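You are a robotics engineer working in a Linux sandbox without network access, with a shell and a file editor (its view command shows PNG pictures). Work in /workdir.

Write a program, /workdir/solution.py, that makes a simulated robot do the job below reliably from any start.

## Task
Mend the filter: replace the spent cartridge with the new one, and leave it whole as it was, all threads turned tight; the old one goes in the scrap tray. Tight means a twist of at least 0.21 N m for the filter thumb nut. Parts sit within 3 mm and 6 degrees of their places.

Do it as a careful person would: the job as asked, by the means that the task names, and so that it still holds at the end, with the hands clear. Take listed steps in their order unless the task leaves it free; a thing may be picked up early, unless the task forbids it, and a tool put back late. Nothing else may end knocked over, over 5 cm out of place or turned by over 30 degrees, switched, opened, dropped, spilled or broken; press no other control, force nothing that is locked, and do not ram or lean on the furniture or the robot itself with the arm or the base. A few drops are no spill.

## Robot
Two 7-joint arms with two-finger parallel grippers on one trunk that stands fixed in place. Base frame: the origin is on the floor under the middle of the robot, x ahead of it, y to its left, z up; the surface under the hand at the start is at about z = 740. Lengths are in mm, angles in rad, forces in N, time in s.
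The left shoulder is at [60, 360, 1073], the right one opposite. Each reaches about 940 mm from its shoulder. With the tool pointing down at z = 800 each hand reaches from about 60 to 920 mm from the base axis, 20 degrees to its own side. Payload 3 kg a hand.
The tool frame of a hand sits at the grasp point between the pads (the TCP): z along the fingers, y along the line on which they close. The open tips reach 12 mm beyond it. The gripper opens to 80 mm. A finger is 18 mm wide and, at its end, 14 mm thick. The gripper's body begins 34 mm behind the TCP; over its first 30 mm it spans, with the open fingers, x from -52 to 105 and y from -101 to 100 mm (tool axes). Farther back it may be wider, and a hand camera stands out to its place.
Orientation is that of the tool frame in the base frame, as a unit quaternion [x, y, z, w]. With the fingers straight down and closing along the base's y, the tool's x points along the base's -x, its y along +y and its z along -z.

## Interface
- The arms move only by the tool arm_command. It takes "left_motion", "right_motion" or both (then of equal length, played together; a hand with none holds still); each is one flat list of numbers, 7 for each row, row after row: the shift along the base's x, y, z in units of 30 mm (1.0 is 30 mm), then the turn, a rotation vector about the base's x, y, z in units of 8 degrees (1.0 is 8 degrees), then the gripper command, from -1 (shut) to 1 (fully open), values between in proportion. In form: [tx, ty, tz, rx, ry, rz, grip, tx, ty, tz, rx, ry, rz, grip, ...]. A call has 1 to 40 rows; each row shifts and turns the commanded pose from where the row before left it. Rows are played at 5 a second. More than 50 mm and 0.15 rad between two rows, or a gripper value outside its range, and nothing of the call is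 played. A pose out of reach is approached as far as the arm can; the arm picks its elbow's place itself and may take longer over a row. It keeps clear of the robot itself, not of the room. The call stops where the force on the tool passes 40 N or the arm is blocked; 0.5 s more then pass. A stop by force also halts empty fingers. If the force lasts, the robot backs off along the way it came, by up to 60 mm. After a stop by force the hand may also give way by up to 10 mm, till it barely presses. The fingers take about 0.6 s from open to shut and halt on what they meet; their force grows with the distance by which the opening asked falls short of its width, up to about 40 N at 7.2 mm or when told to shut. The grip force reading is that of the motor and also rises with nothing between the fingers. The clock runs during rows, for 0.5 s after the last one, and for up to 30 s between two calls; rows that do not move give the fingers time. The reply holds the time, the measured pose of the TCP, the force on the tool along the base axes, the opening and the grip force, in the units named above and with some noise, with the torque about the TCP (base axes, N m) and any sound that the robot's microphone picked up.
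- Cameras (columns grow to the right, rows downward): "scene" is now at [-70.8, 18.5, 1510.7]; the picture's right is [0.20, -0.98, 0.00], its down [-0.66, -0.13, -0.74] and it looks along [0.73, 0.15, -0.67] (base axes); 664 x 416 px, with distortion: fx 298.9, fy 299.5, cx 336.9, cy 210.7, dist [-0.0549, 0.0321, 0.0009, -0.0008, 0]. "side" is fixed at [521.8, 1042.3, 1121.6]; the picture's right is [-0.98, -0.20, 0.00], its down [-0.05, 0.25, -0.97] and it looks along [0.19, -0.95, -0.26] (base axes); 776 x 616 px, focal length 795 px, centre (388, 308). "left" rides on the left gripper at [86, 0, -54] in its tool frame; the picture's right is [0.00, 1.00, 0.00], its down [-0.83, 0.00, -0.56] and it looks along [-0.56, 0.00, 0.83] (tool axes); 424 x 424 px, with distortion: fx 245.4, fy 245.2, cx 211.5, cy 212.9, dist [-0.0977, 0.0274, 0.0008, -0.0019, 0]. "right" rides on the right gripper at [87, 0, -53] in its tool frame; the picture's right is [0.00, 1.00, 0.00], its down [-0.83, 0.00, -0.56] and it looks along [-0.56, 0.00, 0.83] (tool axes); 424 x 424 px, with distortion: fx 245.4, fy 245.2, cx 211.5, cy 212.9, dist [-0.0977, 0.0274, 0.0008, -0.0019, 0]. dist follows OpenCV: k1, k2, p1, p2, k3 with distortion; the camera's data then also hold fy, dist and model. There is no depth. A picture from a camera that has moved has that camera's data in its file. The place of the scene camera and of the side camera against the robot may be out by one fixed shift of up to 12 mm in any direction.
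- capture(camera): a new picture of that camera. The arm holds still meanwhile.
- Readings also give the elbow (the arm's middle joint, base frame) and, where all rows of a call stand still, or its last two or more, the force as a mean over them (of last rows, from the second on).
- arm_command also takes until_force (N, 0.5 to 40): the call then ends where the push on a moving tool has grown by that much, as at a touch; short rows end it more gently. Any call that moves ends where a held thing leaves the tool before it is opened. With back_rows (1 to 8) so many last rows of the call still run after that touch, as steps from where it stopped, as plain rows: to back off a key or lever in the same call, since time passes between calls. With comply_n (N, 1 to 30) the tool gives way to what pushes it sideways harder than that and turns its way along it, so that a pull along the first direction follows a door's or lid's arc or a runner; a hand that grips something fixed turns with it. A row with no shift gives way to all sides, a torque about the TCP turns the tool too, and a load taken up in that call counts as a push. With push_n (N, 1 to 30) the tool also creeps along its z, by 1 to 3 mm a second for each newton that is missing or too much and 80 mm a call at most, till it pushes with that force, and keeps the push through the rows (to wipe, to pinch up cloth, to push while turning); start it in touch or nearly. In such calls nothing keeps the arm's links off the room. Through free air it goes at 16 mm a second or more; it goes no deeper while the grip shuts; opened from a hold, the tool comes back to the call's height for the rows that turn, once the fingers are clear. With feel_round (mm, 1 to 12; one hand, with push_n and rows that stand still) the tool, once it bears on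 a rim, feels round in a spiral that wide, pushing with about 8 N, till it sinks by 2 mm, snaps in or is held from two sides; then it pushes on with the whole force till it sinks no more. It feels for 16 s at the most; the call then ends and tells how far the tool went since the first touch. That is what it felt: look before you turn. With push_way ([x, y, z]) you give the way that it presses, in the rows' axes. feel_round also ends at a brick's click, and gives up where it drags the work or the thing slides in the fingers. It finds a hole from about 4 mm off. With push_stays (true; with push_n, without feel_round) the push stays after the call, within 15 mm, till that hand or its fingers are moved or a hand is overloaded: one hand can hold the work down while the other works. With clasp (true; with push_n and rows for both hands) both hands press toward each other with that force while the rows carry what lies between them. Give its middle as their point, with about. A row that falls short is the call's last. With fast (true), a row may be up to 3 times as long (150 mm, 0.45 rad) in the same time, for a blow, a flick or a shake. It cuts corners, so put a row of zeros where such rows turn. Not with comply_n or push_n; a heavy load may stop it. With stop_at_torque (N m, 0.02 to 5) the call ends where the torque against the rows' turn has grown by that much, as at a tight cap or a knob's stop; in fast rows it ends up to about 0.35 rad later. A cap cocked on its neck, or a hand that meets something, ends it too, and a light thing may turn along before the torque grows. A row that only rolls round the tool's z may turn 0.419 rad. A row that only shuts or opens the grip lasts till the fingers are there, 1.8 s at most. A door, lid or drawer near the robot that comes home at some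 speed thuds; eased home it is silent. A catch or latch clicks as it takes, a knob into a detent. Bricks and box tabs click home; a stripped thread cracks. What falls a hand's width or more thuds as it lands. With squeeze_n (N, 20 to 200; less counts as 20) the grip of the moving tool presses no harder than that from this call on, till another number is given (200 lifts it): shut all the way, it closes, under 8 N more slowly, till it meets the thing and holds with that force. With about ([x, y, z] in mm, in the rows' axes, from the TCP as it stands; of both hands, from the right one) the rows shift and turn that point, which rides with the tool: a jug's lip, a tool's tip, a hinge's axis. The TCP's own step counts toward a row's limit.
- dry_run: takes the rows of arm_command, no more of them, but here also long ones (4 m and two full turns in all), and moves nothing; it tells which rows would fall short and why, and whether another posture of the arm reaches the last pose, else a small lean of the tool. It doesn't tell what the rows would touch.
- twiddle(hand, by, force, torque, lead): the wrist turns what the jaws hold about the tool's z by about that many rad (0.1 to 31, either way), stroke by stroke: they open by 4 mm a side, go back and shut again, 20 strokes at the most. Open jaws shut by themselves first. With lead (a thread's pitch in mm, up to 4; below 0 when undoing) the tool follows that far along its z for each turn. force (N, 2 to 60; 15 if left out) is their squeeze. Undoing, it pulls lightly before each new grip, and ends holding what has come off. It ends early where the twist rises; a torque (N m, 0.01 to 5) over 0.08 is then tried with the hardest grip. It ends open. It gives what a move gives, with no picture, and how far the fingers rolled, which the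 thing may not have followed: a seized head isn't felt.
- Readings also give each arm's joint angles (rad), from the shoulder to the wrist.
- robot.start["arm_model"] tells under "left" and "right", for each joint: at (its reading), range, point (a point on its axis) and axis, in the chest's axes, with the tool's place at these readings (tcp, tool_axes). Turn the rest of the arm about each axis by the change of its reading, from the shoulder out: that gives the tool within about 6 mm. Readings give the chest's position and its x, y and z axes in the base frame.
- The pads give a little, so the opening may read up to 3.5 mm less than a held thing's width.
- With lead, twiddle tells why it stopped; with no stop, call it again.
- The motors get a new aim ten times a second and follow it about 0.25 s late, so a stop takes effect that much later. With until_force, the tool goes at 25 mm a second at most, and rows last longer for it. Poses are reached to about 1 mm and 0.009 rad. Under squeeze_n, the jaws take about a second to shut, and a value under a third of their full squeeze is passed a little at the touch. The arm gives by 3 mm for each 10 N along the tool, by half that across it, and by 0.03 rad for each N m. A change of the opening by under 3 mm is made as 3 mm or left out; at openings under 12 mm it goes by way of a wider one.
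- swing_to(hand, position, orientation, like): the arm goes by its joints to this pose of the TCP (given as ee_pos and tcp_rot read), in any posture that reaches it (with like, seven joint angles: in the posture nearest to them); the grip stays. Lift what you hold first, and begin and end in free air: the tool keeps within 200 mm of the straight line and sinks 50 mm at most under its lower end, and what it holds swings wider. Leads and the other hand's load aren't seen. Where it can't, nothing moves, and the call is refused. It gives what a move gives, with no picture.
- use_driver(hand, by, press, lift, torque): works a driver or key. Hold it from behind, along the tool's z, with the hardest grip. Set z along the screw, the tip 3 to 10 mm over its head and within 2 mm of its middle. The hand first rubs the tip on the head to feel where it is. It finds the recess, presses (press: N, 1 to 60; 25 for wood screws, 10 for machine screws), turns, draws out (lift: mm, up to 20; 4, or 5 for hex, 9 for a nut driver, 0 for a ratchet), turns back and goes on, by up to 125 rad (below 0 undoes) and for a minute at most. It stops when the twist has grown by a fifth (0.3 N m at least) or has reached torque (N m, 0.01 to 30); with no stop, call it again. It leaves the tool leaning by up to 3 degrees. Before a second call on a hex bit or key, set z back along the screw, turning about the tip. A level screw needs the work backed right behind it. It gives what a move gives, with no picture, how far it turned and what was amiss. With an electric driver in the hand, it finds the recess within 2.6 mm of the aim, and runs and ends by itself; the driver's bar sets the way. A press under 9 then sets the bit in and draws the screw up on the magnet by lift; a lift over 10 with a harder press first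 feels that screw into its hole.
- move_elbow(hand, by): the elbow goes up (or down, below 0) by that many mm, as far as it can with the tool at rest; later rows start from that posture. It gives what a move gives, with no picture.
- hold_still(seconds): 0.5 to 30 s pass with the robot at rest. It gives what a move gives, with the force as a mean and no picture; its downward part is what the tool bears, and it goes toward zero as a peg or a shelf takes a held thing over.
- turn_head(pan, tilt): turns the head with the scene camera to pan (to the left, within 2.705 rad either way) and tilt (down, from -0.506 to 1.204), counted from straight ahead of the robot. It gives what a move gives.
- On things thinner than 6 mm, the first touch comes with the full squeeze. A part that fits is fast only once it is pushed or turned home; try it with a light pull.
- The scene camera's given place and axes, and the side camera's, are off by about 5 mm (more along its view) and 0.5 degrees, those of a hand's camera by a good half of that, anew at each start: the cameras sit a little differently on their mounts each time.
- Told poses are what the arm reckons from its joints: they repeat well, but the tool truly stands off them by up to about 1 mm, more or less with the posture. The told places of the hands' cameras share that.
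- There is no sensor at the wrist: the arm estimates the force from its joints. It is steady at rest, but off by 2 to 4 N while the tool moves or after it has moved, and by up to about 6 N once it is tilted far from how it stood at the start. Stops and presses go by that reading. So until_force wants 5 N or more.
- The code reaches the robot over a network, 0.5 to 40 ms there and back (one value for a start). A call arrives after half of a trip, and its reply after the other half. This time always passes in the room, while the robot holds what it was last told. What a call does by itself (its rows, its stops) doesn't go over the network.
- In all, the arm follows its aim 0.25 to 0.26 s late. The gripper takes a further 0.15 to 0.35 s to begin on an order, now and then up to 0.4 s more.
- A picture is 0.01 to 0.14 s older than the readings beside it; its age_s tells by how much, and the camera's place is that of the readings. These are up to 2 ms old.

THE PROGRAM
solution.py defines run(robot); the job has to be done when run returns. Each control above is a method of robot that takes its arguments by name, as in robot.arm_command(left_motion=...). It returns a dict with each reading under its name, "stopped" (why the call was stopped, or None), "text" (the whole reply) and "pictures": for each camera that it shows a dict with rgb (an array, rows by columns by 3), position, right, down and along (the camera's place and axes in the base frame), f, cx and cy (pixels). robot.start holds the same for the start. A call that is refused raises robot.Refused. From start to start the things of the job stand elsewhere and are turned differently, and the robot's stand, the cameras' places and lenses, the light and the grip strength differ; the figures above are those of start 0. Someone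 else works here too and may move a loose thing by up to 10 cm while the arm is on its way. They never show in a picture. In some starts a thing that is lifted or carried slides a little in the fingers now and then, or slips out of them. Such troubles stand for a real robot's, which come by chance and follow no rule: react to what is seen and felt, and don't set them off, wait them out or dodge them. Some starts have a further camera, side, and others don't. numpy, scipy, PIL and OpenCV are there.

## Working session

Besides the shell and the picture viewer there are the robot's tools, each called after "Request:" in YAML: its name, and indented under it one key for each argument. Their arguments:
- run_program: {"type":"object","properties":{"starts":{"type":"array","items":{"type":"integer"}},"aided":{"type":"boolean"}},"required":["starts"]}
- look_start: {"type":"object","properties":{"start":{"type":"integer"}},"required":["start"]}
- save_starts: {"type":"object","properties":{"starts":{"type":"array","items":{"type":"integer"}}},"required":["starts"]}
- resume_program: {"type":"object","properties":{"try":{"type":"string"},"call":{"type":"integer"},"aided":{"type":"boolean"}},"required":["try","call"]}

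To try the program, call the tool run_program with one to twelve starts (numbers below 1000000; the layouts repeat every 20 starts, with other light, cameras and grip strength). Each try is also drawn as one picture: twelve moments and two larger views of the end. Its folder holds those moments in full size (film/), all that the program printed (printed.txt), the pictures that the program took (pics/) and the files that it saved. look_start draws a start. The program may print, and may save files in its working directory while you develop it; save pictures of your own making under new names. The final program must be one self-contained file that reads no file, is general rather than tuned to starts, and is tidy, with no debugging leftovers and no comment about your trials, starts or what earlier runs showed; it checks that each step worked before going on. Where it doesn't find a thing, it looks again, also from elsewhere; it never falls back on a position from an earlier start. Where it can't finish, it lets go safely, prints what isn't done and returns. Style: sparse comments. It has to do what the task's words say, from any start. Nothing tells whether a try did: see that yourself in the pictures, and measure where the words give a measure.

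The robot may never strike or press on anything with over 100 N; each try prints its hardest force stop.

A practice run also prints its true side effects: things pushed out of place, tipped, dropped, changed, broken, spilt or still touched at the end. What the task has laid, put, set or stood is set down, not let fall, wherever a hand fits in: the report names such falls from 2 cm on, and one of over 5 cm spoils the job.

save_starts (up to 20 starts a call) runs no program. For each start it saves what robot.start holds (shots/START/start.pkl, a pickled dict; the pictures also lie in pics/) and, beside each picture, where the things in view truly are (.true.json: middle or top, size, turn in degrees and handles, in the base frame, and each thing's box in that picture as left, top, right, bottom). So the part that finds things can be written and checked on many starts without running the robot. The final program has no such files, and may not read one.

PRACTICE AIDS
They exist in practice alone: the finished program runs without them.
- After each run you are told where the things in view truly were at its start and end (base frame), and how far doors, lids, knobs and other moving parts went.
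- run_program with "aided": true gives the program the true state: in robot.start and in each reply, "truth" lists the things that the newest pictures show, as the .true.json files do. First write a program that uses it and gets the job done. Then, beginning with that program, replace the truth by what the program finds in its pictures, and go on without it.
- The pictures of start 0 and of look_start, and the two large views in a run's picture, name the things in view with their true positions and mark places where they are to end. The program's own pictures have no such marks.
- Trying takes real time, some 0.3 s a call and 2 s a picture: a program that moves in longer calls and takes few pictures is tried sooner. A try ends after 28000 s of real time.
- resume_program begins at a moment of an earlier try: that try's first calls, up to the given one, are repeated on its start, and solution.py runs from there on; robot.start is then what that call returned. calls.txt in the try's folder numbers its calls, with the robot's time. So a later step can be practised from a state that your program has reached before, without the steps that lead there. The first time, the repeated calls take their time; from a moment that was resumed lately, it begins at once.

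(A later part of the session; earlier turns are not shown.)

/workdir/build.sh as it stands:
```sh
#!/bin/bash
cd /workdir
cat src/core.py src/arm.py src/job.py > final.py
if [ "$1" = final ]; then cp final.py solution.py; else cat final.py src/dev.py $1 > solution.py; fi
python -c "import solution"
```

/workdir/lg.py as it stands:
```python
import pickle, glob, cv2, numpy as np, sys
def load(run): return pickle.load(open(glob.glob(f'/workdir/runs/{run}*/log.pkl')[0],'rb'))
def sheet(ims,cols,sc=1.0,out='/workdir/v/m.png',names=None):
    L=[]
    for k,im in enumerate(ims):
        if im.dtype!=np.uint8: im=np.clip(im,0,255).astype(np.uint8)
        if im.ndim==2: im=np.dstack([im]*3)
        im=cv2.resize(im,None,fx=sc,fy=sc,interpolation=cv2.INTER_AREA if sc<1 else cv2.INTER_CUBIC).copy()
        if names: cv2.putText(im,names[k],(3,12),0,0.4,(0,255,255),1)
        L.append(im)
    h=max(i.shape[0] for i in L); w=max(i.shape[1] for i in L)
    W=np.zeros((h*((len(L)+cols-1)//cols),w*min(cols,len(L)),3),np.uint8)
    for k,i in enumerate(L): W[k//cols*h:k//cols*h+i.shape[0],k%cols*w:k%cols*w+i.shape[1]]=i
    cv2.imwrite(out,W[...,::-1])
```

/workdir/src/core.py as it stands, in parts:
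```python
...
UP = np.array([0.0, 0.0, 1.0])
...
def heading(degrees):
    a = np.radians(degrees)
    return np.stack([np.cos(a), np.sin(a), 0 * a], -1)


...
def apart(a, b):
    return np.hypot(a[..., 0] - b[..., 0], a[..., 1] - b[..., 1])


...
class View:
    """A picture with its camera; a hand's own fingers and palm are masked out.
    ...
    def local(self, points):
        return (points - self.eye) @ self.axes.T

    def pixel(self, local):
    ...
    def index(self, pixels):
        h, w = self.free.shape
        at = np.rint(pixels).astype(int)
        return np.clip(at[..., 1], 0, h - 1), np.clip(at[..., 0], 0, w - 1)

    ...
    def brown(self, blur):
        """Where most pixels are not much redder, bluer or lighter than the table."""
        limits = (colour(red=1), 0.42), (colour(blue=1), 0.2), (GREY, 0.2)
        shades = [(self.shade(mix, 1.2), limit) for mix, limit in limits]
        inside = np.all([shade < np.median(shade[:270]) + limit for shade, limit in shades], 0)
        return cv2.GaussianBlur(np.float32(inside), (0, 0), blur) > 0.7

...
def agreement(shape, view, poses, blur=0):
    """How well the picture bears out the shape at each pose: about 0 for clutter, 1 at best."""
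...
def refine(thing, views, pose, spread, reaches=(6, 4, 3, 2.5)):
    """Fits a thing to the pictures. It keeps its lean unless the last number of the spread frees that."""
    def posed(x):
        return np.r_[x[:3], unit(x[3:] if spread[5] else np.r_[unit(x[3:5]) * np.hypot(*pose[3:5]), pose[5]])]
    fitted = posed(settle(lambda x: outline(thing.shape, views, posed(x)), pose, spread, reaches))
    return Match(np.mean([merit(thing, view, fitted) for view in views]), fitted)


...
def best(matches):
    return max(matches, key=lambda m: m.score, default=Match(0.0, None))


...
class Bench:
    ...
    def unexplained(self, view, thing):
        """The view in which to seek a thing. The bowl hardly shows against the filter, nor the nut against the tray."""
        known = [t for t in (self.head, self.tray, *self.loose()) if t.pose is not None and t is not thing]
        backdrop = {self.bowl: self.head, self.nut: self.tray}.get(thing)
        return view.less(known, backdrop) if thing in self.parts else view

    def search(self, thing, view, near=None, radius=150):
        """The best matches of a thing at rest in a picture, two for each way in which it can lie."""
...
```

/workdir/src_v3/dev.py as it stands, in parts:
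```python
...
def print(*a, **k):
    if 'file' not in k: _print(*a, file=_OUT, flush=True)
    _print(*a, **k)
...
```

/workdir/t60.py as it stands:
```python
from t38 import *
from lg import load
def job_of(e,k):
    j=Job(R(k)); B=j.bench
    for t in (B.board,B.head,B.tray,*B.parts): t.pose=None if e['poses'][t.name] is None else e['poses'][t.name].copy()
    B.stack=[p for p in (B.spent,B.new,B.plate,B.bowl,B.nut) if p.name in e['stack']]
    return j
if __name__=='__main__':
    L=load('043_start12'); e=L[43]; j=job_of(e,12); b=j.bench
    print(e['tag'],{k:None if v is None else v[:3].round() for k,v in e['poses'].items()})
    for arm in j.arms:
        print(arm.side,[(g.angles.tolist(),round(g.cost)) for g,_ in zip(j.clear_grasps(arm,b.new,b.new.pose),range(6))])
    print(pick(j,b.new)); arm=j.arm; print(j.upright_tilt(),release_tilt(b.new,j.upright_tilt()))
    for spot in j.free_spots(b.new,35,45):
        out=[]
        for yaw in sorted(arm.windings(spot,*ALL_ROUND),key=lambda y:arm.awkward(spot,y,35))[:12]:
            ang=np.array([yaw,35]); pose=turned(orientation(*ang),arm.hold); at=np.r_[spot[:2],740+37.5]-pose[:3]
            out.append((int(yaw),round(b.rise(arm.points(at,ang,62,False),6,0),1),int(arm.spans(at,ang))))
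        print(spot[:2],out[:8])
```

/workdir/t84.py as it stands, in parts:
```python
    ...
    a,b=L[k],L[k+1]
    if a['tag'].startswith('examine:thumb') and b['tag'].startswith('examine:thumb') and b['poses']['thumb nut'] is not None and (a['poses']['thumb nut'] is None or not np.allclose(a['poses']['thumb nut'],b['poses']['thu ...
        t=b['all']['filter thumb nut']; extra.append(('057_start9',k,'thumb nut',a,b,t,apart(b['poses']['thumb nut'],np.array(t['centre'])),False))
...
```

```bash
cd /workdir && head -32 runs/059_start9/dev.txt | cut -c1-190; echo; grep -n -i "plate\|Setback" runs/060_start16/dev.txt | head -14 | cut -c1-190; grep -A4 "examine #.*pressure plate" runs/060_start16/dev.txt | head -24 | cut -c1-170; echo; grep -v "weigh\|height_on" runs/061_start18/dev.txt | head -40 | cut -c1-170
```

```text
[   278] ELBOW left [-124.  483. 1313.] [-133.  454. 1319.]
[   296] calibrate left [-1.2 -1.5  1.3] [0.37, 0.06, -0.14] filter head [676.9 -35.2 749. ] lean 90 az 99 err [ -0.1   0.8 -79. ] true tilt 0
[   304] height_on_rod   0.04 rise 0
[   304] height_on_rod   0.03 rise 0
[   304] examine_rod #11 False thumb nut: none head [677.2 -35.7]
[   317] weigh   0.56 lean 90
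[   317] examine #14 True thumb nut [638.9  93.5 763.3] lean 90 az 108 err [-1.1  0.5 -0.7] true tilt 90
[   317] choose_grasp   left [640.6  88.1 765.4] [-72.  20.] open 55
Setback: the thumb nut has moved
[   339] weigh   0.45 lean 45
[   345] weigh   0.44 lean 100
[   345] examine #20 True thumb nut [638.5  92.7 764.3] lean 100 az 103 err [-1.5 -0.3  0.3] true tilt 90
[   345] choose_grasp   left [639.8  87.1 764.4] [-77.2  10. ] open 55
[   353] placing   [422.7 201.9 754.6] [-105.  -50.]
[   370] lower   above 16.4 z 755.0 F [-1.4  2.4  1.5]
[   386] weigh   0.70 lean 0
[   386] examine #23 True thumb nut [421.  200.4 748. ] lean 0 az 0 err [-1.  -0.6  0. ] true tilt 0
[   396] height_on_rod   0.15 rise 6
[   406] lower   above 15.9 z 907.9 F [-1.3  0.7  1.5]
[   408] examine_rod #26 True bowl [677.5 -35.7 847.4] lean 0 az 0 err [ 0.5 -1.7  2.4] true tilt 4 head [677.5 -35.7]
[   408] choose_grasp   left [677.5 -35.7 883.9] [0. 0.] open 80
[   415] placing   [467.   42.4 825. ] [ 0. -0.]
[   431] lower   above 19.1 z 828.1 F [-1.8  0.7  0.2]
[   443] height_on_rod   0.56 rise 0
[   443] height_on_rod   0.62 rise 0
[   443] examine_rod #30 True pressure plate [676.9 -35.2 874. ] lean 0 az 0 err [-0.1 -0.2  0. ] true tilt 0 head [676.9 -35.2]
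[   443] choose_grasp   left [676.9 -35.2 886. ] [0. 0.] open 50
[   449] placing   [ 493.5 -271.5  759.9] [0.  0.1]
[   465] lower   above 16.1 z 760.0 F [-1.3  0.8  0. ]
[   478] height_on_rod   0.73 rise 0
[   478] height_on_rod   0.74 rise 0
[   478] examine_rod #34 True spent cartridge [677.1 -35.1 828.5] lean 0 az 0 err [ 0.1 -0.1  0.5] true tilt 0 head [677.1 -35.1]

14:[   480] examine_rod #27 False pressure plate: none head [691.2 -86.3]
16:[   491] examine #30 True pressure plate [649.3 -31.6 765. ] lean 0 az 0 err [ 1.3 -1.6 -3. ] true tilt 0
18:Setback: the pressure plate has moved
20:[   516] examine #35 True pressure plate [648.6 -31.2 765. ] lean 0 az 0 err [ 0.6 -1.2 -3. ] true tilt 0
25:[   554] examine #38 True pressure plate [482.3 -60.3 748. ] lean 0 az 0 err [-0.7  0.7  0. ] true tilt 0
45:[   674] examine #61 True pressure plate [482.6 -60.2 748. ] lean 0 az 0 err [-0.4  0.8  0. ] true tilt 0
51:[   713] examine_rod #68 True pressure plate [691.4 -86.5 874. ] lean 0 az 0 err [-0.6  0.5  0. ] true tilt 0 head [691.4 -86.5]
[   491] examine #30 True pressure plate [649.3 -31.6 765. ] lean 0 az 0 err [ 1.3 -1.6 -3. ] true tilt 0
[   491] choose_grasp   left [641.9 -27.3 777.7] [-30.  10.] open 50
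Setback: the pressure plate has moved
[   516] weigh   0.87 lean 0
[   516] examine #35 True pressure plate [648.6 -31.2 765. ] lean 0 az 0 err [ 0.6 -1.2 -3. ] true tilt 0
[   516] choose_grasp   left [641.2 -26.9 777.7] [-30.  10.] open 50
[   529] placing   [474.6 -60.7 760.8] [ 0. 10.]
[   542] lower   above 14.6 z 759.4 F [-0.4 -0.7  0.1]
[   554] weigh   0.76 lean 0
[   554] examine #38 True pressure plate [482.3 -60.3 748. ] lean 0 az 0 err [-0.7  0.7  0. ] true tilt 0
[   564] height_on_rod   0.75 rise 0
[   564] height_on_rod   0.77 rise 0
[   564] examine_rod #41 True spent cartridge [691.5 -86.3 828.5] lean 0 az 0 err [0.5 0.7 0.5] true tilt 0 head [691.5 -86.3]
[   564] choose_grasp   left [691.5 -86.3 856.4] [-30.  45.] open 68
--
[   674] examine #61 True pressure plate [482.6 -60.2 748. ] lean 0 az 0 err [-0.4  0.8  0. ] true tilt 0
[   674] choose_grasp   left [482.6 -60.2 760. ] [0. 0.] open 50
[   692] check_hold   [ 0.1  0.  11.1] -0.0 true [ 0.6  0.1 10.1]
[   702] lower   above 11.2 z 884.4 F [ 1.  -0.8 -0.2]
[   713] height_on_rod   0.66 rise 0

[   775] ELBOW right [-146. -398. 1323.] [-146. -398. 1323.]
[   777] ELBOW right [-146. -398. 1323.] [-146. -398. 1323.]
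[   798] calibrate left [ 2.5  0.1 -1.1] [0.27, -0.16, 0.05] filter head [653.6   4.2 749. ] lean 90 az 91 err [  0.6   0.2 -79. ] true tilt 0
[   806] examine_rod #11 False thumb nut: none head [653.6   4. ]
[   816] examine #14 True thumb nut [ 469.8 -116.9  748. ] lean 0 az 0 err [-0.2 -0.9  0. ] true tilt 0
[   826] examine_rod #17 False bowl: none head [653.7   4.1]
[   853] examine #24 True bowl [566.1  16.9 792.1] lean 126 az 175 err [ 1.1 -3.1 -4.9] true tilt 124
[   853] choose_grasp   left [558.4  17.6 786.4] [-5.2 35. ] open 80
[   867] placing   [461.6  42.9 769.3] [-225.    -1.4]
[   891] lower   above 11.5 z 764.8 F [-0.1  0.1  0.6]
[   895] ELBOW left [ 332.  451. 1230.] [ 218.  265. 1343.]
[   911] examine #29 True bowl [455.5  52.5 769. ] lean 90 az -46 err [0.5 0.5 1. ] true tilt 90
[   911] choose_grasp   left [475.9  31.2 771.8] [-46.2 -45. ] open 80
[   920] placing   [459.   33.8 822.4] [-15.  35.]
[   932] lower   above 16.7 z 823.1 F [-1.1 -1.4  1.2]
[   936] ELBOW left [  49.  228. 1371.] [  97.  276. 1386.]
[   940] ELBOW left [  56.  258. 1383.] [  76.  279. 1389.]
[   950] examine #34 True bowl [438.2  38.4 788.5] lean 0 az 0 err [-0.8 -0.6 -0.5] true tilt 0
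[   950] ELBOW left [ 197.  347. 1369.] [ 181.  328. 1375.]
[   959] SWING left ([331.1, 341.1, 1149.2], [2.346, 1.166, -2.59, 2.609, 0.508, 1.63, -0.524])
[   976] examine_rod #37 True pressure plate [653.8   4.1 874. ] lean 0 az 0 err [-0.2  0.1  0. ] true tilt 0 head [653.8   4.1]
[   976] choose_grasp   left [653.8   4.1 886. ] [0. 0.] open 50
[   981] placing   [ 481.5 -219.3  760.1] [0.  0.2]
[   997] lower   above 15.5 z 759.6 F [-0.6 -0.4  0.1]
[  1010] examine_rod #41 True spent cartridge [653.6   4.  828.5] lean 0 az 0 err [  75.6 -172.    38.5] true tilt 0 head [653.6   4. ]
[  1010] choose_grasp   left [653.6   4.  856.4] [-15.  45.] open 68
[  1018] placing   None None
[  1018] placing   [ 645.1 -204.7  817.6] [-15.  35.]
[  1033] lower   above 16.5 z 818.1 F [-1.6 -1.   1.1]
[  1046] examine #44 False spent cartridge: none
[  1053] examine #46 True spent cartridge [578.3 175.1 790.5] lean 0 az 0 err [ 0.3 -0.9  0.5] true tilt 0
[  1064] examine #48 False new cartridge: none
[  1071] examine #50 True new cartridge [ 629.3 -200.8  786.5] lean 0 az 0 err [-0.7  0.2  0.5] true tilt 180
[  1074] choose_grasp   left [ 629.3 -200.8  810. ] [-15.  45.] open 68
[  1090] check_hold   [16.9  0.  16.8] 45.0 true [16.6  0.6 16.5]
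[  1094] check_hold   [16.9  0.  16.8] 45.0 true [15.7 -0.1 16.1]
[  1108] lower   above 11.3 z 851.6 F [-1.3 -0.9  2.7]
[  1111] ELBOW left [ 211.  152. 1275.] [ 215.  160. 1280.]
[  1122] examine_rod #59 True new cartridge [653.8   3.9 828.5] lean 0 az 0 err [-0.2 -0.1  0.5] true tilt 180 head [653.8   3.9]
[  1132] examine #62 True pressure plate [ 481.4 -218.9  748. ] lean 0 az 0 err [-0.6 -0.9  0. ] true tilt 0
```

```bash
cd /workdir && cp -r src src_v4 && echo "_DROPS.update({('bowl',1):(90,330),('spent cartridge',1):(70,260),('new cartridge',1):(120,330)})" > drops5.py && ./build.sh drops5.py
```

```text
(no output)
```

Request:
run_program:
  starts: [20,21,22,24,25,27,28,33,35,36]
  aided: true

```text
start 20: the program ran to its end; ended at 572 s after 261 calls; force stops 0; side effects: wf bowl on the floor; picture: runs/062_start20/film.png
truly, at the start (base frame, mm): filter head middle [711.0, 113.0, 828.0], turned -67.0 degrees; new cartridge middle [637.0, -82.0, 786.0], turned -92.0 degrees; pressure plate middle [711.0, 113.0, 874.0], turned -67.0 degrees; filter bowl middle [711.0, 113.0, 840.0], turned -67.0 degrees; filter thumb nut middle [711.0, 113.0, 896.0], turned -67.0 degrees; spent cartridge middle [711.0, 113.0, 828.0], turned -67.0 degrees; scrap top [639.0, 322.0, 753.0], turned -85.0 degrees; scrap tray middle [639.0, 322.0, 764.0], turned -85.0 degrees; filter parts board middle [697.0, 126.0, 744.0], turned -85.0 degrees
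truly, at the end (base frame, mm): filter head middle [712.0, 113.0, 828.0], turned -67.0 degrees; new cartridge middle [637.0, -82.0, 786.0], turned -92.0 degrees; pressure plate middle [711.0, 113.0, 874.0], turned -67.0 degrees; filter bowl middle [644.0, 6.0, 29.0], turned 102.0 degrees; filter thumb nut middle [531.0, 34.0, 748.0], turned -15.0 degrees; spent cartridge middle [711.0, 113.0, 828.0], turned -67.0 degrees; scrap top [639.0, 322.0, 753.0], turned -85.0 degrees
Setback: the bowl slipped out
Stopped, because the bowl was not found. Not done: take off the bowl; take off the pressure plate; put the spent cartridge in the scrap tray; fit the new cartridge; fit the pressure plate; fit the bowl; screw the thumb nut tight; see that the spent cartridge is still in the tray
cpu 54 pics 51

start 21: the program ran to its end; ended at 1060 s after 466 calls; force stops 0; side effects: none; picture: runs/062_start21/film.png
truly, at the start (base frame, mm): filter head middle [663.0, 43.0, 828.0], turned -88.0 degrees; new cartridge middle [543.0, -105.0, 786.0], turned -67.0 degrees; pressure plate middle [663.0, 43.0, 874.0], turned -88.0 degrees; filter bowl middle [663.0, 43.0, 840.0], turned -88.0 degrees; filter thumb nut middle [663.0, 43.0, 896.0], turned -88.0 degrees; spent cartridge middle [663.0, 43.0, 828.0], turned -88.0 degrees; scrap top [614.0, 239.0, 753.0], turned -91.0 degrees; scrap tray middle [614.0, 239.0, 764.0], turned -91.0 degrees; water filter leaflet middle [902.0, 222.0, 873.0], turned -93.0 degrees
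truly, at the end (base frame, mm): filter head middle [662.0, 42.0, 828.0], turned -88.0 degrees; new cartridge middle [663.0, 42.0, 828.0], turned 175.0 degrees; pressure plate middle [662.0, 41.0, 874.0], turned -88.0 degrees; filter bowl middle [662.0, 41.0, 840.0], turned -88.0 degrees; filter thumb nut middle [662.0, 42.0, 896.0], turned -76.0 degrees; spent cartridge middle [610.0, 240.0, 774.0], turned -90.0 degrees; scrap top [614.0, 239.0, 753.0], turned -91.0 degrees
Setback: the bowl slipped out
Setback: the spent cartridge slipped out
Setback: the new cartridge slipped out
Setback: the new cartridge slipped out
The filter has its new cartridge and is tight; the spent one is in the scrap tray.
cpu 51 pics 109

start 22: the program ran to its end; ended at 958 s after 407 calls; force stops 0; side effects: none; picture: runs/062_start22/film.png
truly, at the start (base frame, mm): filter head middle [622.0, 20.0, 828.0], turned -98.0 degrees; new cartridge middle [596.0, -179.0, 786.0], turned -169.0 degrees; pressure plate middle [622.0, 20.0, 874.0], turned -98.0 degrees; filter bowl middle [622.0, 20.0, 840.0], turned -98.0 degrees; filter thumb nut middle [622.0, 20.0, 896.0], turned -98.0 degrees; spent cartridge middle [622.0, 20.0, 828.0], turned -98.0 degrees; scrap top [590.0, 230.0, 753.0], turned -91.0 degrees; scrap tray middle [590.0, 230.0, 764.0], turned -91.0 degrees
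truly, at the end (base frame, mm): filter head middle [622.0, 21.0, 828.0], turned -98.0 degrees; new cartridge middle [622.0, 21.0, 828.0], turned -165.0 degrees; pressure plate middle [623.0, 21.0, 874.0], turned -99.0 degrees; filter bowl middle [622.0, 20.0, 840.0], turned -62.0 degrees; filter thumb nut middle [622.0, 21.0, 896.0], turned -147.0 degrees; spent cartridge middle [577.0, 232.0, 790.0], turned -85.0 degrees; scrap top [590.0, 231.0, 753.0], turned -91.0 degrees
Setback: the thumb nut slipped out
Setback: the bowl slipped out
Setback: the spent cartridge slipped out
Setback: the new cartridge slipped out
Setback: the new cartridge slipped out
The filter has its new cartridge and is tight; the spent one is in the scrap tray.
cpu 57 pics 107

start 24: the program ran to its end; ended at 749 s after 392 calls; force stops 0; side effects: wf spent was dropped, not set down; picture: runs/062_start24/film.png
truly, at the start (base frame, mm): filter head middle [640.0, 125.0, 828.0], turned -76.0 degrees; new cartridge middle [645.0, -73.0, 786.0], turned 135.0 degrees; pressure plate middle [640.0, 125.0, 874.0], turned -76.0 degrees; filter bowl middle [640.0, 125.0, 840.0], turned -76.0 degrees; filter thumb nut middle [640.0, 125.0, 896.0], turned -76.0 degrees; spent cartridge middle [640.0, 125.0, 828.0], turned -76.0 degrees; scrap top [595.0, 292.0, 753.0], turned -87.0 degrees; scrap tray middle [595.0, 292.0, 764.0], turned -87.0 degrees; water filter leaflet middle [908.0, 282.0, 873.0], turned -88.0 degrees; filter parts board middle [645.0, 94.0, 744.0], turned -87.0 degrees
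truly, at the end (base frame, mm): filter head middle [640.0, 125.0, 828.0], turned -76.0 degrees; new cartridge middle [645.0, -73.0, 786.0], turned 135.0 degrees; pressure plate middle [476.0, -83.0, 748.0], turned -73.0 degrees; filter bowl middle [377.0, 153.0, 789.0], turned -98.0 degrees; filter thumb nut middle [475.0, 3.0, 748.0], turned -10.0 degrees; spent cartridge middle [336.0, -176.0, 761.0], turned 65.0 degrees; scrap top [595.0, 294.0, 753.0], turned -88.0 degrees
Setback: the bowl slipped out
Setback: the spent cartridge slipped out
Stopped, because the spent cartridge was not found. Not done: put the spent cartridge in the scrap tray; fit the new cartridge; fit the pressure plate; fit the bowl; screw the thumb nut tight; see that the spent cartridge is still in the tray
cpu 51 pics 63

start 25: the program ran to its end; ended at 596 s after 278 calls; force stops 0; side effects: wf bowl on the floor; picture: runs/062_start25/film.png
truly, at the start (base frame, mm): filter head middle [727.0, 63.0, 828.0], turned -74.0 degrees; new cartridge middle [632.0, -71.0, 786.0], turned -85.0 degrees; pressure plate middle [727.0, 63.0, 874.0], turned -74.0 degrees; filter bowl middle [727.0, 63.0, 840.0], turned -74.0 degrees; filter thumb nut middle [727.0, 63.0, 896.0], turned -74.0 degrees; spent cartridge middle [727.0, 63.0, 828.0], turned -74.0 degrees; scrap top [675.0, 262.0, 753.0], turned -86.0 degrees; scrap tray middle [675.0, 262.0, 764.0], turned -86.0 degrees
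truly, at the end (base frame, mm): filter head middle [727.0, 64.0, 828.0], turned -74.0 degrees; new cartridge middle [631.0, -73.0, 786.0], turned -82.0 degrees; pressure plate middle [727.0, 64.0, 874.0], turned -74.0 degrees; filter bowl middle [215.0, 411.0, 29.0], turned -129.0 degrees; filter thumb nut middle [495.0, 52.0, 748.0], turned 3.0 degrees; spent cartridge middle [727.0, 64.0, 828.0], turned -74.0 degrees; scrap top [675.0, 262.0, 753.0], turned -86.0 degrees
Setback: the bowl slipped out
Stopped, because the bowl was not found. Not done: take off the bowl; take off the pressure plate; put the spent cartridge in the scrap tray; fit the new cartridge; fit the pressure plate; fit the bowl; screw the thumb nut tight; see that the spent cartridge is still in the tray
cpu 62 pics 57

start 27: the program ran to its end; ended at 1095 s after 495 calls; force stops 0; side effects: none; picture: runs/062_start27/film.png
truly, at the start (base frame, mm): filter head middle [615.0, -1.0, 828.0], turned -112.0 degrees; new cartridge middle [582.0, -140.0, 786.0], turned 137.0 degrees; pressure plate middle [615.0, -1.0, 874.0], turned -112.0 degrees; filter bowl middle [615.0, -1.0, 840.0], turned -112.0 degrees; filter thumb nut middle [615.0, -1.0, 896.0], turned -112.0 degrees; spent cartridge middle [615.0, -1.0, 828.0], turned -112.0 degrees; scrap top [619.0, 174.0, 753.0], turned -96.0 degrees; filter parts board middle [636.0, -29.0, 744.0], turned -96.0 degrees; scrap tray middle [619.0, 174.0, 764.0], turned -96.0 degrees
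truly, at the end (base frame, mm): filter head middle [615.0, -1.0, 828.0], turned -112.0 degrees; new cartridge middle [615.0, 0.0, 828.0], turned 30.0 degrees; pressure plate middle [615.0, 0.0, 874.0], turned -112.0 degrees; filter bowl middle [616.0, -1.0, 840.0], turned -97.0 degrees; filter thumb nut middle [615.0, -1.0, 896.0], turned -139.0 degrees; spent cartridge middle [619.0, 181.0, 774.0], turned -90.0 degrees; scrap top [621.0, 186.0, 753.0], turned -93.0 degrees
Setback: the bowl slipped out
Setback: the spent cartridge slipped out
Setback: the spent cartridge has moved
Setback: the hand met something at the spent cartridge
Setback: the new cartridge slipped out
The filter has its new cartridge and is tight; the spent one is in the scrap tray.
cpu 59 pics 111

start 28: the program ran to its end; ended at 951 s after 381 calls; force stops 0; side effects: none; picture: runs/062_start28/film.png
truly, at the start (base frame, mm): filter head middle [671.0, 48.0, 828.0], turned -96.0 degrees; new cartridge middle [648.0, -155.0, 786.0], turned 74.0 degrees; pressure plate middle [671.0, 48.0, 874.0], turned -96.0 degrees; filter bowl middle [671.0, 48.0, 840.0], turned -96.0 degrees; filter thumb nut middle [671.0, 48.0, 896.0], turned -96.0 degrees; spent cartridge middle [671.0, 48.0, 828.0], turned -96.0 degrees; scrap top [653.0, 232.0, 753.0], turned -93.0 degrees; scrap tray middle [653.0, 232.0, 764.0], turned -93.0 degrees
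truly, at the end (base frame, mm): filter head middle [670.0, 48.0, 828.0], turned -96.0 degrees; new cartridge middle [669.0, 47.0, 828.0], turned 64.0 degrees; pressure plate middle [670.0, 48.0, 874.0], turned -95.0 degrees; filter bowl middle [671.0, 47.0, 840.0], turned 63.0 degrees; filter thumb nut middle [670.0, 48.0, 896.0], turned -98.0 degrees; spent cartridge middle [648.0, 232.0, 790.0], turned -82.0 degrees; scrap top [653.0, 232.0, 753.0], turned -93.0 degrees
Setback: the bowl slipped out
Setback: the spent cartridge slipped out
Setback: the new cartridge slipped out
The filter has its new cartridge and is tight; the spent one is in the scrap tray.
cpu 60 pics 99

start 33: the program ran to its end; ended at 950 s after 293 calls; force stops 0; side effects: wf spent was dropped, not set down; picture: runs/062_start33/film.png
truly, at the start (base frame, mm): filter head middle [755.0, 90.0, 828.0], turned -96.0 degrees; new cartridge middle [706.0, -124.0, 786.0], turned -141.0 degrees; pressure plate middle [755.0, 90.0, 874.0], turned -96.0 degrees; filter bowl middle [755.0, 90.0, 840.0], turned -96.0 degrees; filter thumb nut middle [755.0, 90.0, 896.0], turned -96.0 degrees; spent cartridge middle [755.0, 90.0, 828.0], turned -96.0 degrees; scrap top [708.0, 286.0, 753.0], turned -92.0 degrees; scrap tray middle [708.0, 286.0, 764.0], turned -92.0 degrees; filter parts board middle [742.0, 84.0, 744.0], turned -92.0 degrees
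truly, at the end (base frame, mm): filter head middle [755.0, 90.0, 828.0], turned -96.0 degrees; new cartridge middle [706.0, -124.0, 786.0], turned -141.0 degrees; pressure plate middle [475.0, 26.0, 748.0], turned -96.0 degrees; filter bowl middle [571.0, 157.0, 789.0], turned -117.0 degrees; filter thumb nut middle [564.0, -6.0, 748.0], turned -45.0 degrees; spent cartridge middle [697.0, 192.0, 770.0], turned -93.0 degrees; scrap top [708.0, 286.0, 753.0], turned -92.0 degrees
Setback: the bowl slipped out
Setback: the bowl has moved
Setback: the spent cartridge slipped out
Setback: there was no room to take the spent cartridge
Setback: there was no room to take the spent cartridge
Setback: there was no room to take the spent cartridge
Setback: there was no room to take the spent cartridge
Setback: there was no room to take the spent cartridge
Setback: there was no room to take the spent cartridge
Setback: there was no room to take the spent cartridge
Setback: there was no room to take the spent cartridge
Setback: there was no room to take the spent cartridge
Setback: there was no room to take the spent cartridge
Setback: there was no room to take the spent cartridge
Stopped, because there was no room to take the spent cartridge. Not done: put the spent cartridge in the scrap tray; fit the new cartridge; fit the pressure plate; fit the bowl; screw the thumb nut tight; see that the spent cartridge is still in the tray
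cpu 375 pics 91

start 35: the program ran to its end; ended at 707 s after 353 calls; force stops 0; side effects: wf spent was dropped, not set down; picture: runs/062_start35/film.png
truly, at the start (base frame, mm): filter head middle [644.0, -29.0, 828.0], turned -78.0 degrees; new cartridge middle [625.0, -210.0, 786.0], turned -116.0 degrees; pressure plate middle [644.0, -29.0, 874.0], turned -78.0 degrees; filter bowl middle [644.0, -29.0, 840.0], turned -78.0 degrees; filter thumb nut middle [644.0, -29.0, 896.0], turned -78.0 degrees; spent cartridge middle [644.0, -29.0, 828.0], turned -78.0 degrees; scrap top [602.0, 153.0, 753.0], turned -91.0 degrees; scrap tray middle [602.0, 153.0, 764.0], turned -91.0 degrees; water filter leaflet middle [895.0, 203.0, 873.0], turned -92.0 degrees; filter parts board middle [638.0, -48.0, 744.0], turned -91.0 degrees
truly, at the end (base frame, mm): filter head middle [644.0, -29.0, 828.0], turned -78.0 degrees; new cartridge middle [625.0, -210.0, 786.0], turned -116.0 degrees; pressure plate middle [432.0, -16.0, 748.0], turned -78.0 degrees; filter bowl middle [448.0, -269.0, 789.0], turned -142.0 degrees; filter thumb nut middle [458.0, -108.0, 748.0], turned -15.0 degrees; spent cartridge middle [631.0, 76.0, 793.0], turned -122.0 degrees; scrap top [602.0, 154.0, 753.0], turned -91.0 degrees
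Setback: the bowl slipped out
Setback: the spent cartridge slipped out
Stopped, because the spent cartridge was not found. Not done: put the spent cartridge in the scrap tray; fit the new cartridge; fit the pressure plate; fit the bowl; screw the thumb nut tight; see that the spent cartridge is still in the tray
cpu 66 pics 71

start 36: the program ran to its end; ended at 1128 s after 531 calls; force stops 1, the hardest at 40 N; side effects: none; picture: runs/062_start36/film.png
truly, at the start (base frame, mm): filter head middle [690.0, -85.0, 828.0], turned -78.0 degrees; new cartridge middle [577.0, -273.0, 786.0], turned -99.0 degrees; pressure plate middle [690.0, -85.0, 874.0], turned -78.0 degrees; filter bowl middle [690.0, -85.0, 840.0], turned -78.0 degrees; filter thumb nut middle [690.0, -85.0, 896.0], turned -78.0 degrees; spent cartridge middle [690.0, -85.0, 828.0], turned -78.0 degrees; scrap top [639.0, 141.0, 753.0], turned -87.0 degrees; scrap tray middle [639.0, 141.0, 764.0], turned -87.0 degrees; water filter leaflet middle [968.0, 129.0, 873.0], turned -87.0 degrees; filter parts board middle [689.0, -57.0, 744.0], turned -87.0 degrees
truly, at the end (base frame, mm): filter head middle [690.0, -83.0, 828.0], turned -78.0 degrees; new cartridge middle [690.0, -83.0, 828.0], turned -167.0 degrees; pressure plate middle [689.0, -83.0, 874.0], turned -80.0 degrees; filter bowl middle [690.0, -84.0, 840.0], turned -99.0 degrees; filter thumb nut middle [690.0, -83.0, 896.0], turned -52.0 degrees; spent cartridge middle [638.0, 142.0, 774.0], turned -90.0 degrees; scrap top [639.0, 143.0, 753.0], turned -87.0 degrees
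Setback: the bowl slipped out
Setback: stopped in row 4 (right hand): the force on the tool passed its limit at 40 N (the readings are from after the stop); the commanded pose is now the measured one
Setback: the spent cartridge slipped out
Setback: the new cartridge slipped out
Setback: the new cartridge slipped out
The filter has its new cartridge and is tight; the spent one is in the scrap tray.
cpu 69 pics 123
```

```bash
cd /workdir && grep -h "INJECTED" runs/062_start{20,25,24,33,35}/dev.txt; for s in 24 35; do echo == $s; sed -n '/INJECTED drop of spent/,$p' runs/062_start$s/dev.txt | grep -v "ELBOW\|SWING" | cut -c1-150 | head -32; done; echo == 33;  sed -n '/INJECTED drop of spent/,$p' runs/062_start33/dev.txt | cut -c1-150 | head -14; echo == 36; grep -B8 -A6 "passed its limit" runs/062_start36/dev.txt | cut -c1-220 | head -24
cat > t80.py <<'E'
from lg import *
ims=[];names=[]
for run,n in (('062_start24',8),('062_start35',5),('062_start33',3)):
    L=load(run); ks=[k for k,e in enumerate(L) if e['all']['spent cartridge']['tilt']>20]
    if '24' in run: ks=[k for k in ks if 'lookouts' in L[k]['tag']]
    for k in ks[:n]: ims.append(L[k]['pic']['rgb']); names.append(f"{run[-2:]} {k} {L[k]['tag'][:22]}")
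sheet(ims,4,0.75,names=names)
E
python t80.py
```

```text
[   287] INJECTED drop of bowl [646.2, 142.7, 969.9]
[   284] INJECTED drop of bowl [685.4, 20.1, 985.2]
[   283] INJECTED drop of bowl [594.5, 123.8, 1002.6]
[   415] INJECTED drop of spent cartridge [630.5, 187.8, 932.3]
[   281] INJECTED drop of bowl [705.5, 108.1, 994.6]
[   520] INJECTED drop of spent cartridge [749.4, 145.1, 949.6]
[   305] INJECTED drop of bowl [554.3, 3.4, 936.9]
[   452] INJECTED drop of spent cartridge [632.1, 51.8, 909.0]
== 24
[   415] INJECTED drop of spent cartridge [630.5, 187.8, 932.3]
Setback: the spent cartridge slipped out
[   455] calibrate right [-1.  -2.4 -1.2] [-0.46, -0.13, -0.14] filter head [639.  125.9 749. ] lean 90 az 104 err [ -1.    0.9 -79. ] true tilt 0
[   490] height_on_rod   0.13 rise 0
[   490] height_on_rod   0.11 rise 0
[   490] examine_rod #38 False spent cartridge: none head [639.9 125.3]
[   615] examine #48 False spent cartridge: none
[   624] height_on_rod   0.16 rise 0
[   624] height_on_rod   0.13 rise 37
[   624] examine_rod #51 False spent cartridge: none head [639.9 125.2]
[   703] examine #61 False spent cartridge: none
Stopped, because the spent cartridge was not found. Not done: put the spent cartridge in the scrap tray; fit the new cartridge; fit the pressure plate
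cpu 51 pics 63
== 35
[   452] INJECTED drop of spent cartridge [632.1, 51.8, 909.0]
Setback: the spent cartridge slipped out
[   472] height_on_rod   0.13 rise 0
[   472] height_on_rod   0.13 rise 0
[   472] examine_rod #42 False spent cartridge: none head [643.3 -28.5]
[   483] examine #44 False spent cartridge: none
[   500] weigh   0.23 lean 90
[   504] examine #49 False spent cartridge: none
[   508] examine #50 False spent cartridge: none
[   538] examine #52 False spent cartridge: none
[   546] examine #54 False spent cartridge: none
[   548] examine #55 False spent cartridge: none
[   616] height_on_rod   0.12 rise 0
[   616] height_on_rod   0.12 rise 0
[   616] examine_rod #62 False spent cartridge: none head [643.2 -28.5]
[   626] examine #64 False spent cartridge: none
[   672] examine #69 False spent cartridge: none
Stopped, because the spent cartridge was not found. Not done: put the spent cartridge in the scrap tray; fit the new cartridge; fit the pressure plate
cpu 66 pics 71
== 33
[   520] INJECTED drop of spent cartridge [749.4, 145.1, 949.6]
Setback: the spent cartridge slipped out
[   535] examine #59 False spent cartridge: none
[   540] weigh   0.59 lean 90
[   540] examine #61 True spent cartridge [697.5 192.5 770. ] lean 90 az -3 err [0.5 0.5 0. ] true tilt 90
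[   540] choose_grasp   left none
[   540] choose_grasp   left none
[   540] choose_grasp   left none
[   540] choose_grasp   left none
[   540] choose_grasp   left none
[   540] choose_grasp   left none
Setback: there was no room to take the spent cartridge
[   577] weigh   0.61 lean 90
[   577] examine #64 True spent cartridge [697.2 192.5 770. ] lean 90 az -3 err [0.2 0.5 0. ] true tilt 90
== 36
Setback: the bowl slipped out
[   333] calibrate right [-1.7  1.9 -0.1] [-0.07, -0.31, -0.32] filter head [689.5 -84.7 749. ] lean 90 az 102 err [ -0.5   0.3 -79. ] true tilt 0
[   340] weigh   0.70 lean 90
[   340] examine #24 True bowl [ 483.3 -100.4  769. ] lean 90 az 159 err [-0.7  0.6  1. ] true tilt 90
[   340] choose_grasp   right [474.2 -96.9 770.9] [-21.2   0. ] open 80
[   347] placing   [476.4 171.1 770.6] [180.   0.]
[   354] ELBOW right [ 290. -252. 1279.] [ 277. -238. 1284.]
[   362] ELBOW right [ 294. -230. 1260.] [ 239. -178. 1277.]
[   363]   stop: arm_command stopped in row 4 (right hand): the force on the tool passed its limit at 40 N (the readings are from after the stop); the commanded pose is now the measured one [485.2, 129.7, 796.6] [0.7, -0
Setback: stopped in row 4 (right hand): the force on the tool passed its limit at 40 N (the readings are from after the stop); the commanded pose is now the measured one
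[   364] placing   [467.1 161.8 770.6] [90.  0.]
[   383] lower   above 42.2 z 796.8 F [-0.5  0.2 -1.9]
[   396] ELBOW right [  62. -407. 1396.] [  62. -407. 1396.]
[   398] SWING right ([461.0, -150.1, 1119.4], [0.904, -0.347, -0.382, 2.286, -0.138, 1.183, 0.597])
[   403] ELBOW right [ -79. -421. 1362.] [ -79. -420. 1362.]
[   404] SWING right ([383.9, -291.2, 1139.8], [0.351, -0.735, -0.113, 2.553, -0.077, 1.321, 0.288])
```

View /workdir/v/m.png

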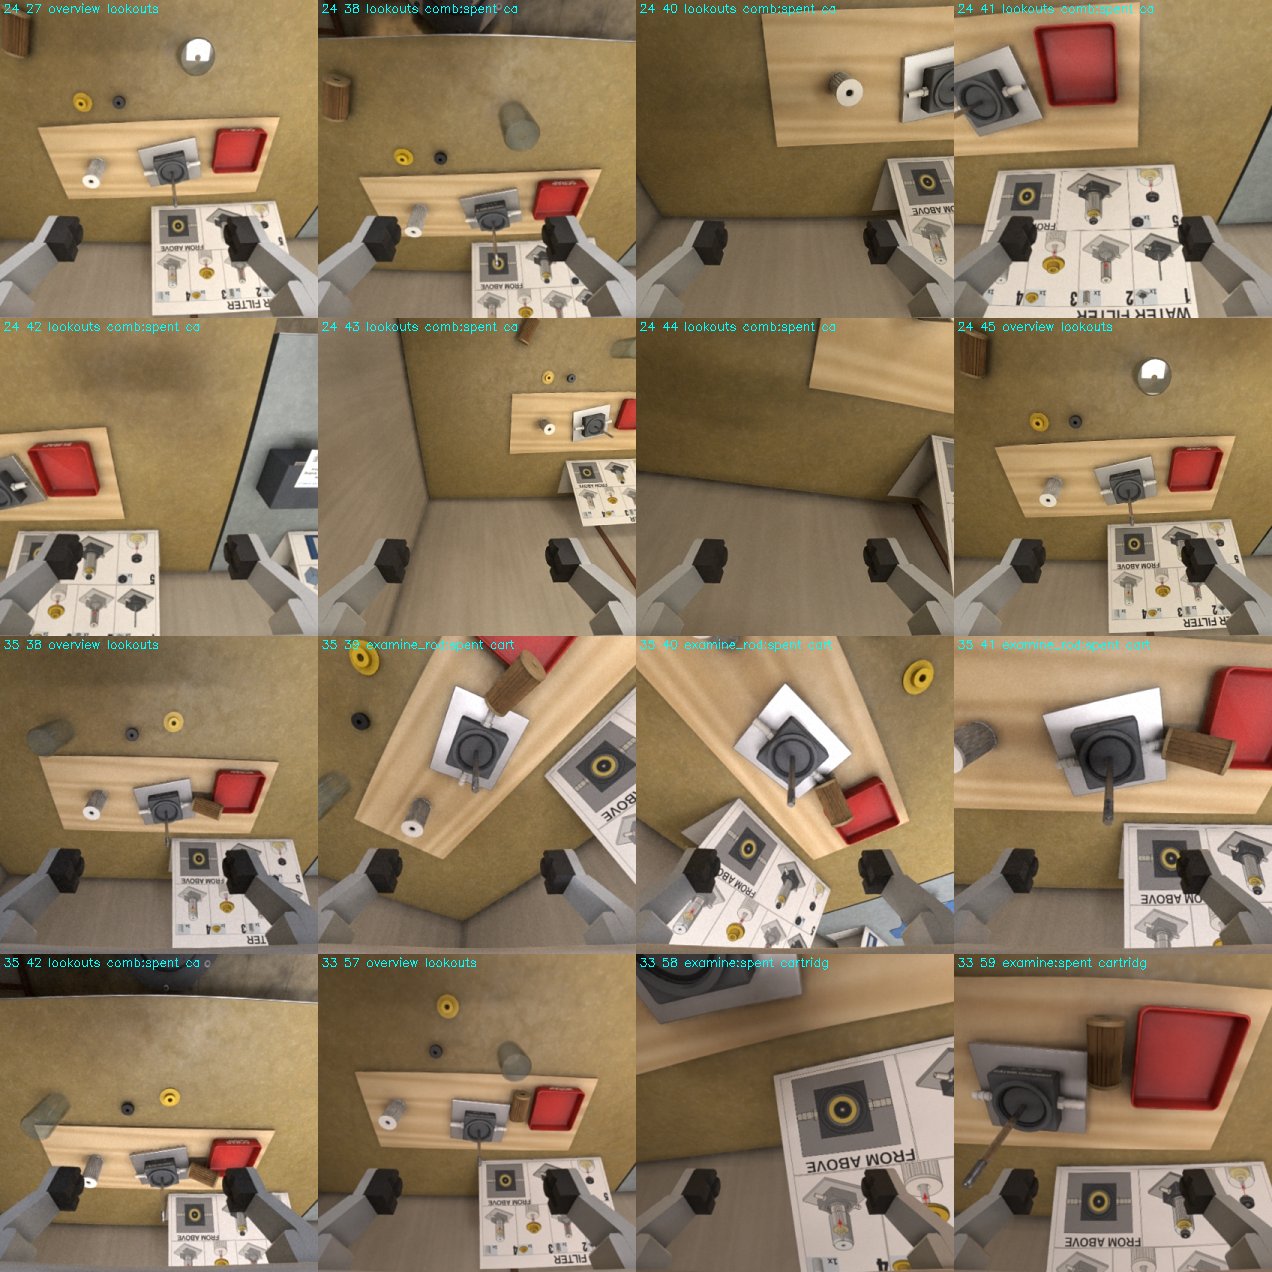

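```bash
cd /workdir && cat > t86.py <<'E'
from t60 import *
import time
for run in ('062_start24','062_start35'):
    L=load(run)
    for k,e in enumerate(L):
        t=e['all']['spent cartridge']
        if t['tilt']<20 or not ('lookouts' in e['tag'] or 'examine:' in e['tag']): continue
        j=job_of(e,int(run.split('start')[1])%20); B=j.bench; part=B.spent; part.pose=None
        v=View(e['pic'],np.zeros(6) if e['mount'] is None else e['mount'],e['w'])
        c=np.array(t['centre'],float); px=v.pixel(v.local(c))
        if not (0<px[0]<424 and 0<px[1]<380): print(k,e['tag'],e['hand'],'out of view'); continue
        ms=B.search(part,v)
        vu=B.unexplained(v,part)
        fit=best([refine(part,[vu],np.r_[c,heading(a)*np.sin(np.radians(l))+UP*np.cos(np.radians(l))],[3,3,1,.2,.2,.2]) for a in range(0,180,15) for l in {t['tilt'],180-t['tilt']}])
        print(k,e['tag'][:25],e['hand'],px.round(),'tilt',t['tilt'],'true merit %.2f agr %.2f'%(fit.score,agreement(part.shape,vu,fit.pose)[0]),'brown',v.brown(6)[v.index(px)],[(round(m.score,2),round(apart(m.pose,c))) for m in ms[:3]])
E
python t86.py
```

```text
27 overview lookouts left [22. 45.] tilt 90 true merit 0.67 agr 0.67 brown True [(np.float64(0.67), 6), (np.float64(0.47), 10), (np.float64(0.32), 17)]
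34 examine:spent cartridge c right [209. 145.] tilt 90 true merit 0.63 agr 0.67 brown True [(np.float64(0.63), 1), (np.float64(0.32), 8), (np.float64(0.27), 24)]
38 lookouts comb:spent cartr left [ 24. 132.] tilt 90 true merit 0.65 agr 0.65 brown True [(np.float64(0.58), 6), (np.float64(0.23), 96)]
39 examine:spent cartridge c right [209.  90.] tilt 90 true merit 0.75 agr 0.75 brown True [(np.float64(0.68), 3), (np.float64(0.57), 4), (np.float64(0.56), 15)]
40 lookouts comb:spent cartridge right out of view
41 lookouts comb:spent cartridge left out of view
42 lookouts comb:spent cartridge left out of view
43 lookouts comb:spent cartr right [279.  17.] tilt 90 true merit 0.82 agr 0.82 brown True [(np.float64(0.81), 4), (np.float64(0.56), 15), (np.float64(0.48), 8)]
44 lookouts comb:spent cartridge right out of view
45 overview lookouts right [26. 50.] tilt 90 true merit 0.70 agr 0.70 brown True [(np.float64(0.67), 7), (np.float64(0.54), 527), (np.float64(0.32), 19)]
46 examine:spent cartridge c right [208. 145.] tilt 90 true merit 0.62 agr 0.68 brown True [(np.float64(0.62), 1), (np.float64(0.31), 11), (np.float64(0.26), 15)]
47 examine:spent cartridge comb:spent cartridge left out of view
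51 lookouts comb:spent cartr left [ 98. 248.] tilt 90 true merit 0.57 agr 0.57 brown True [(np.float64(0.6), 6), (np.float64(0.23), 93), (np.float64(0.22), 586)]
52 examine:spent cartridge c right [207. 143.] tilt 90 true merit 0.62 agr 0.69 brown True [(np.float64(0.57), 6), (np.float64(0.34), 10), (np.float64(0.32), 10)]
53 lookouts comb:spent cartr left [ 54. 316.] tilt 90 true merit 0.00 agr 0.00 brown False [(np.float64(0.29), 227), (np.float64(0.28), 614), (np.float64(0.27), 559)]
54 lookouts comb:spent cartr right [257. 154.] tilt 90 true merit 0.69 agr 0.69 brown True [(np.float64(0.61), 4), (np.float64(0.37), 18), (np.float64(0.33), 25)]
55 lookouts comb:spent cartridge right out of view
56 lookouts comb:spent cartridge left out of view
57 lookouts comb:spent cartridge left out of view
58 examine:spent cartridge comb:spent cartridge left out of view
59 examine:spent cartridge comb:spent cartridge left out of view
60 examine:spent cartridge comb:spent cartridge left out of view
61 lookouts comb:spent cartr right [327. 116.] tilt 90 true merit 0.82 agr 0.82 brown True [(np.float64(0.83), 3), (np.float64(0.54), 12)]
62 lookouts comb:spent cartridge right out of view
38 overview lookouts left [276. 229.] tilt 63 true merit 0.51 agr 0.53 brown True []
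42 lookouts comb:spent cartr left [270. 294.] tilt 63 true merit 0.50 agr 0.56 brown True [(np.float64(0.44), 4), (np.float64(0.34), 16)]
43 examine:spent cartridge c left [204. 134.] tilt 63 true merit 0.71 agr 0.71 brown True [(np.float64(0.38), 193), (np.float64(0.37), 20)]
44 lookouts comb:spent cartr left [128. 291.] tilt 63 true merit 0.25 agr 0.25 brown True [(np.float64(0.38), 196), (np.float64(0.38), 126), (np.float64(0.2), 374)]
45 examine:spent cartridge comb:spent cartridge left out of view
46 examine:spent cartridge comb:spent cartridge left out of view
47 examine:spent cartridge comb:spent cartridge left out of view
48 examine:spent cartridge comb:spent cartridge left out of view
49 examine:spent cartridge c left [142. 241.] tilt 63 true merit 0.68 agr 0.68 brown True [(np.float64(0.36), 30)]
50 lookouts comb:spent cartridge right out of view
51 examine:spent cartridge comb:spent cartridge left out of view
52 lookouts comb:spent cartr left [109. 118.] tilt 63 true merit 0.72 agr 0.72 brown True [(np.float64(0.44), 169), (np.float64(0.41), 31), (np.float64(0.35), 13)]
53 examine:spent cartridge c left [ 57. 208.] tilt 63 true merit 0.71 agr 0.71 brown True [(np.float64(0.52), 172), (np.float64(0.35), 16)]
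54 examine:spent cartridge c left [174. 139.] tilt 63 true merit 0.72 agr 0.72 brown True [(np.float64(0.37), 55), (np.float64(0.32), 11)]
55 lookouts comb:spent cartr left [ 37. 223.] tilt 63 true merit 0.57 agr 0.57 brown True [(np.float64(0.44), 18)]
56 lookouts comb:spent cartridge right out of view
57 lookouts comb:spent cartridge right out of view
58 overview lookouts right [276. 227.] tilt 63 true merit 0.57 agr 0.57 brown True [(np.float64(0.32), 17)]
62 lookouts comb:spent cartr left [382. 217.] tilt 63 true merit 0.62 agr 0.62 brown True [(np.float64(0.54), 29), (np.float64(0.4), 19), (np.float64(0.26), 599)]
63 examine:spent cartridge c left [205. 103.] tilt 63 true merit 0.72 agr 0.72 brown True [(np.float64(0.33), 45), (np.float64(0.18), 98)]
64 lookouts comb:spent cartr left [252. 303.] tilt 63 true merit 0.48 agr 0.48 brown True [(np.float64(0.33), 21)]
65 lookouts comb:spent cartr right [357. 289.] tilt 63 true merit 0.07 agr 0.07 brown True []
66 lookouts comb:spent cartr left [117. 204.] tilt 63 true merit 0.63 agr 0.63 brown True [(np.float64(0.34), 11), (np.float64(0.23), 164)]
67 lookouts comb:spent cartr left [151. 298.] tilt 63 true merit 0.42 agr 0.43 brown True [(np.float64(0.34), 27), (np.float64(0.31), 8)]
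68 examine:spent cartridge c left [237. 121.] tilt 63 true merit 0.67 agr 0.67 brown True [(np.float64(0.36), 185)]
69 lookouts comb:spent cartridge right out of view
70 lookouts comb:spent cartridge right out of view
```

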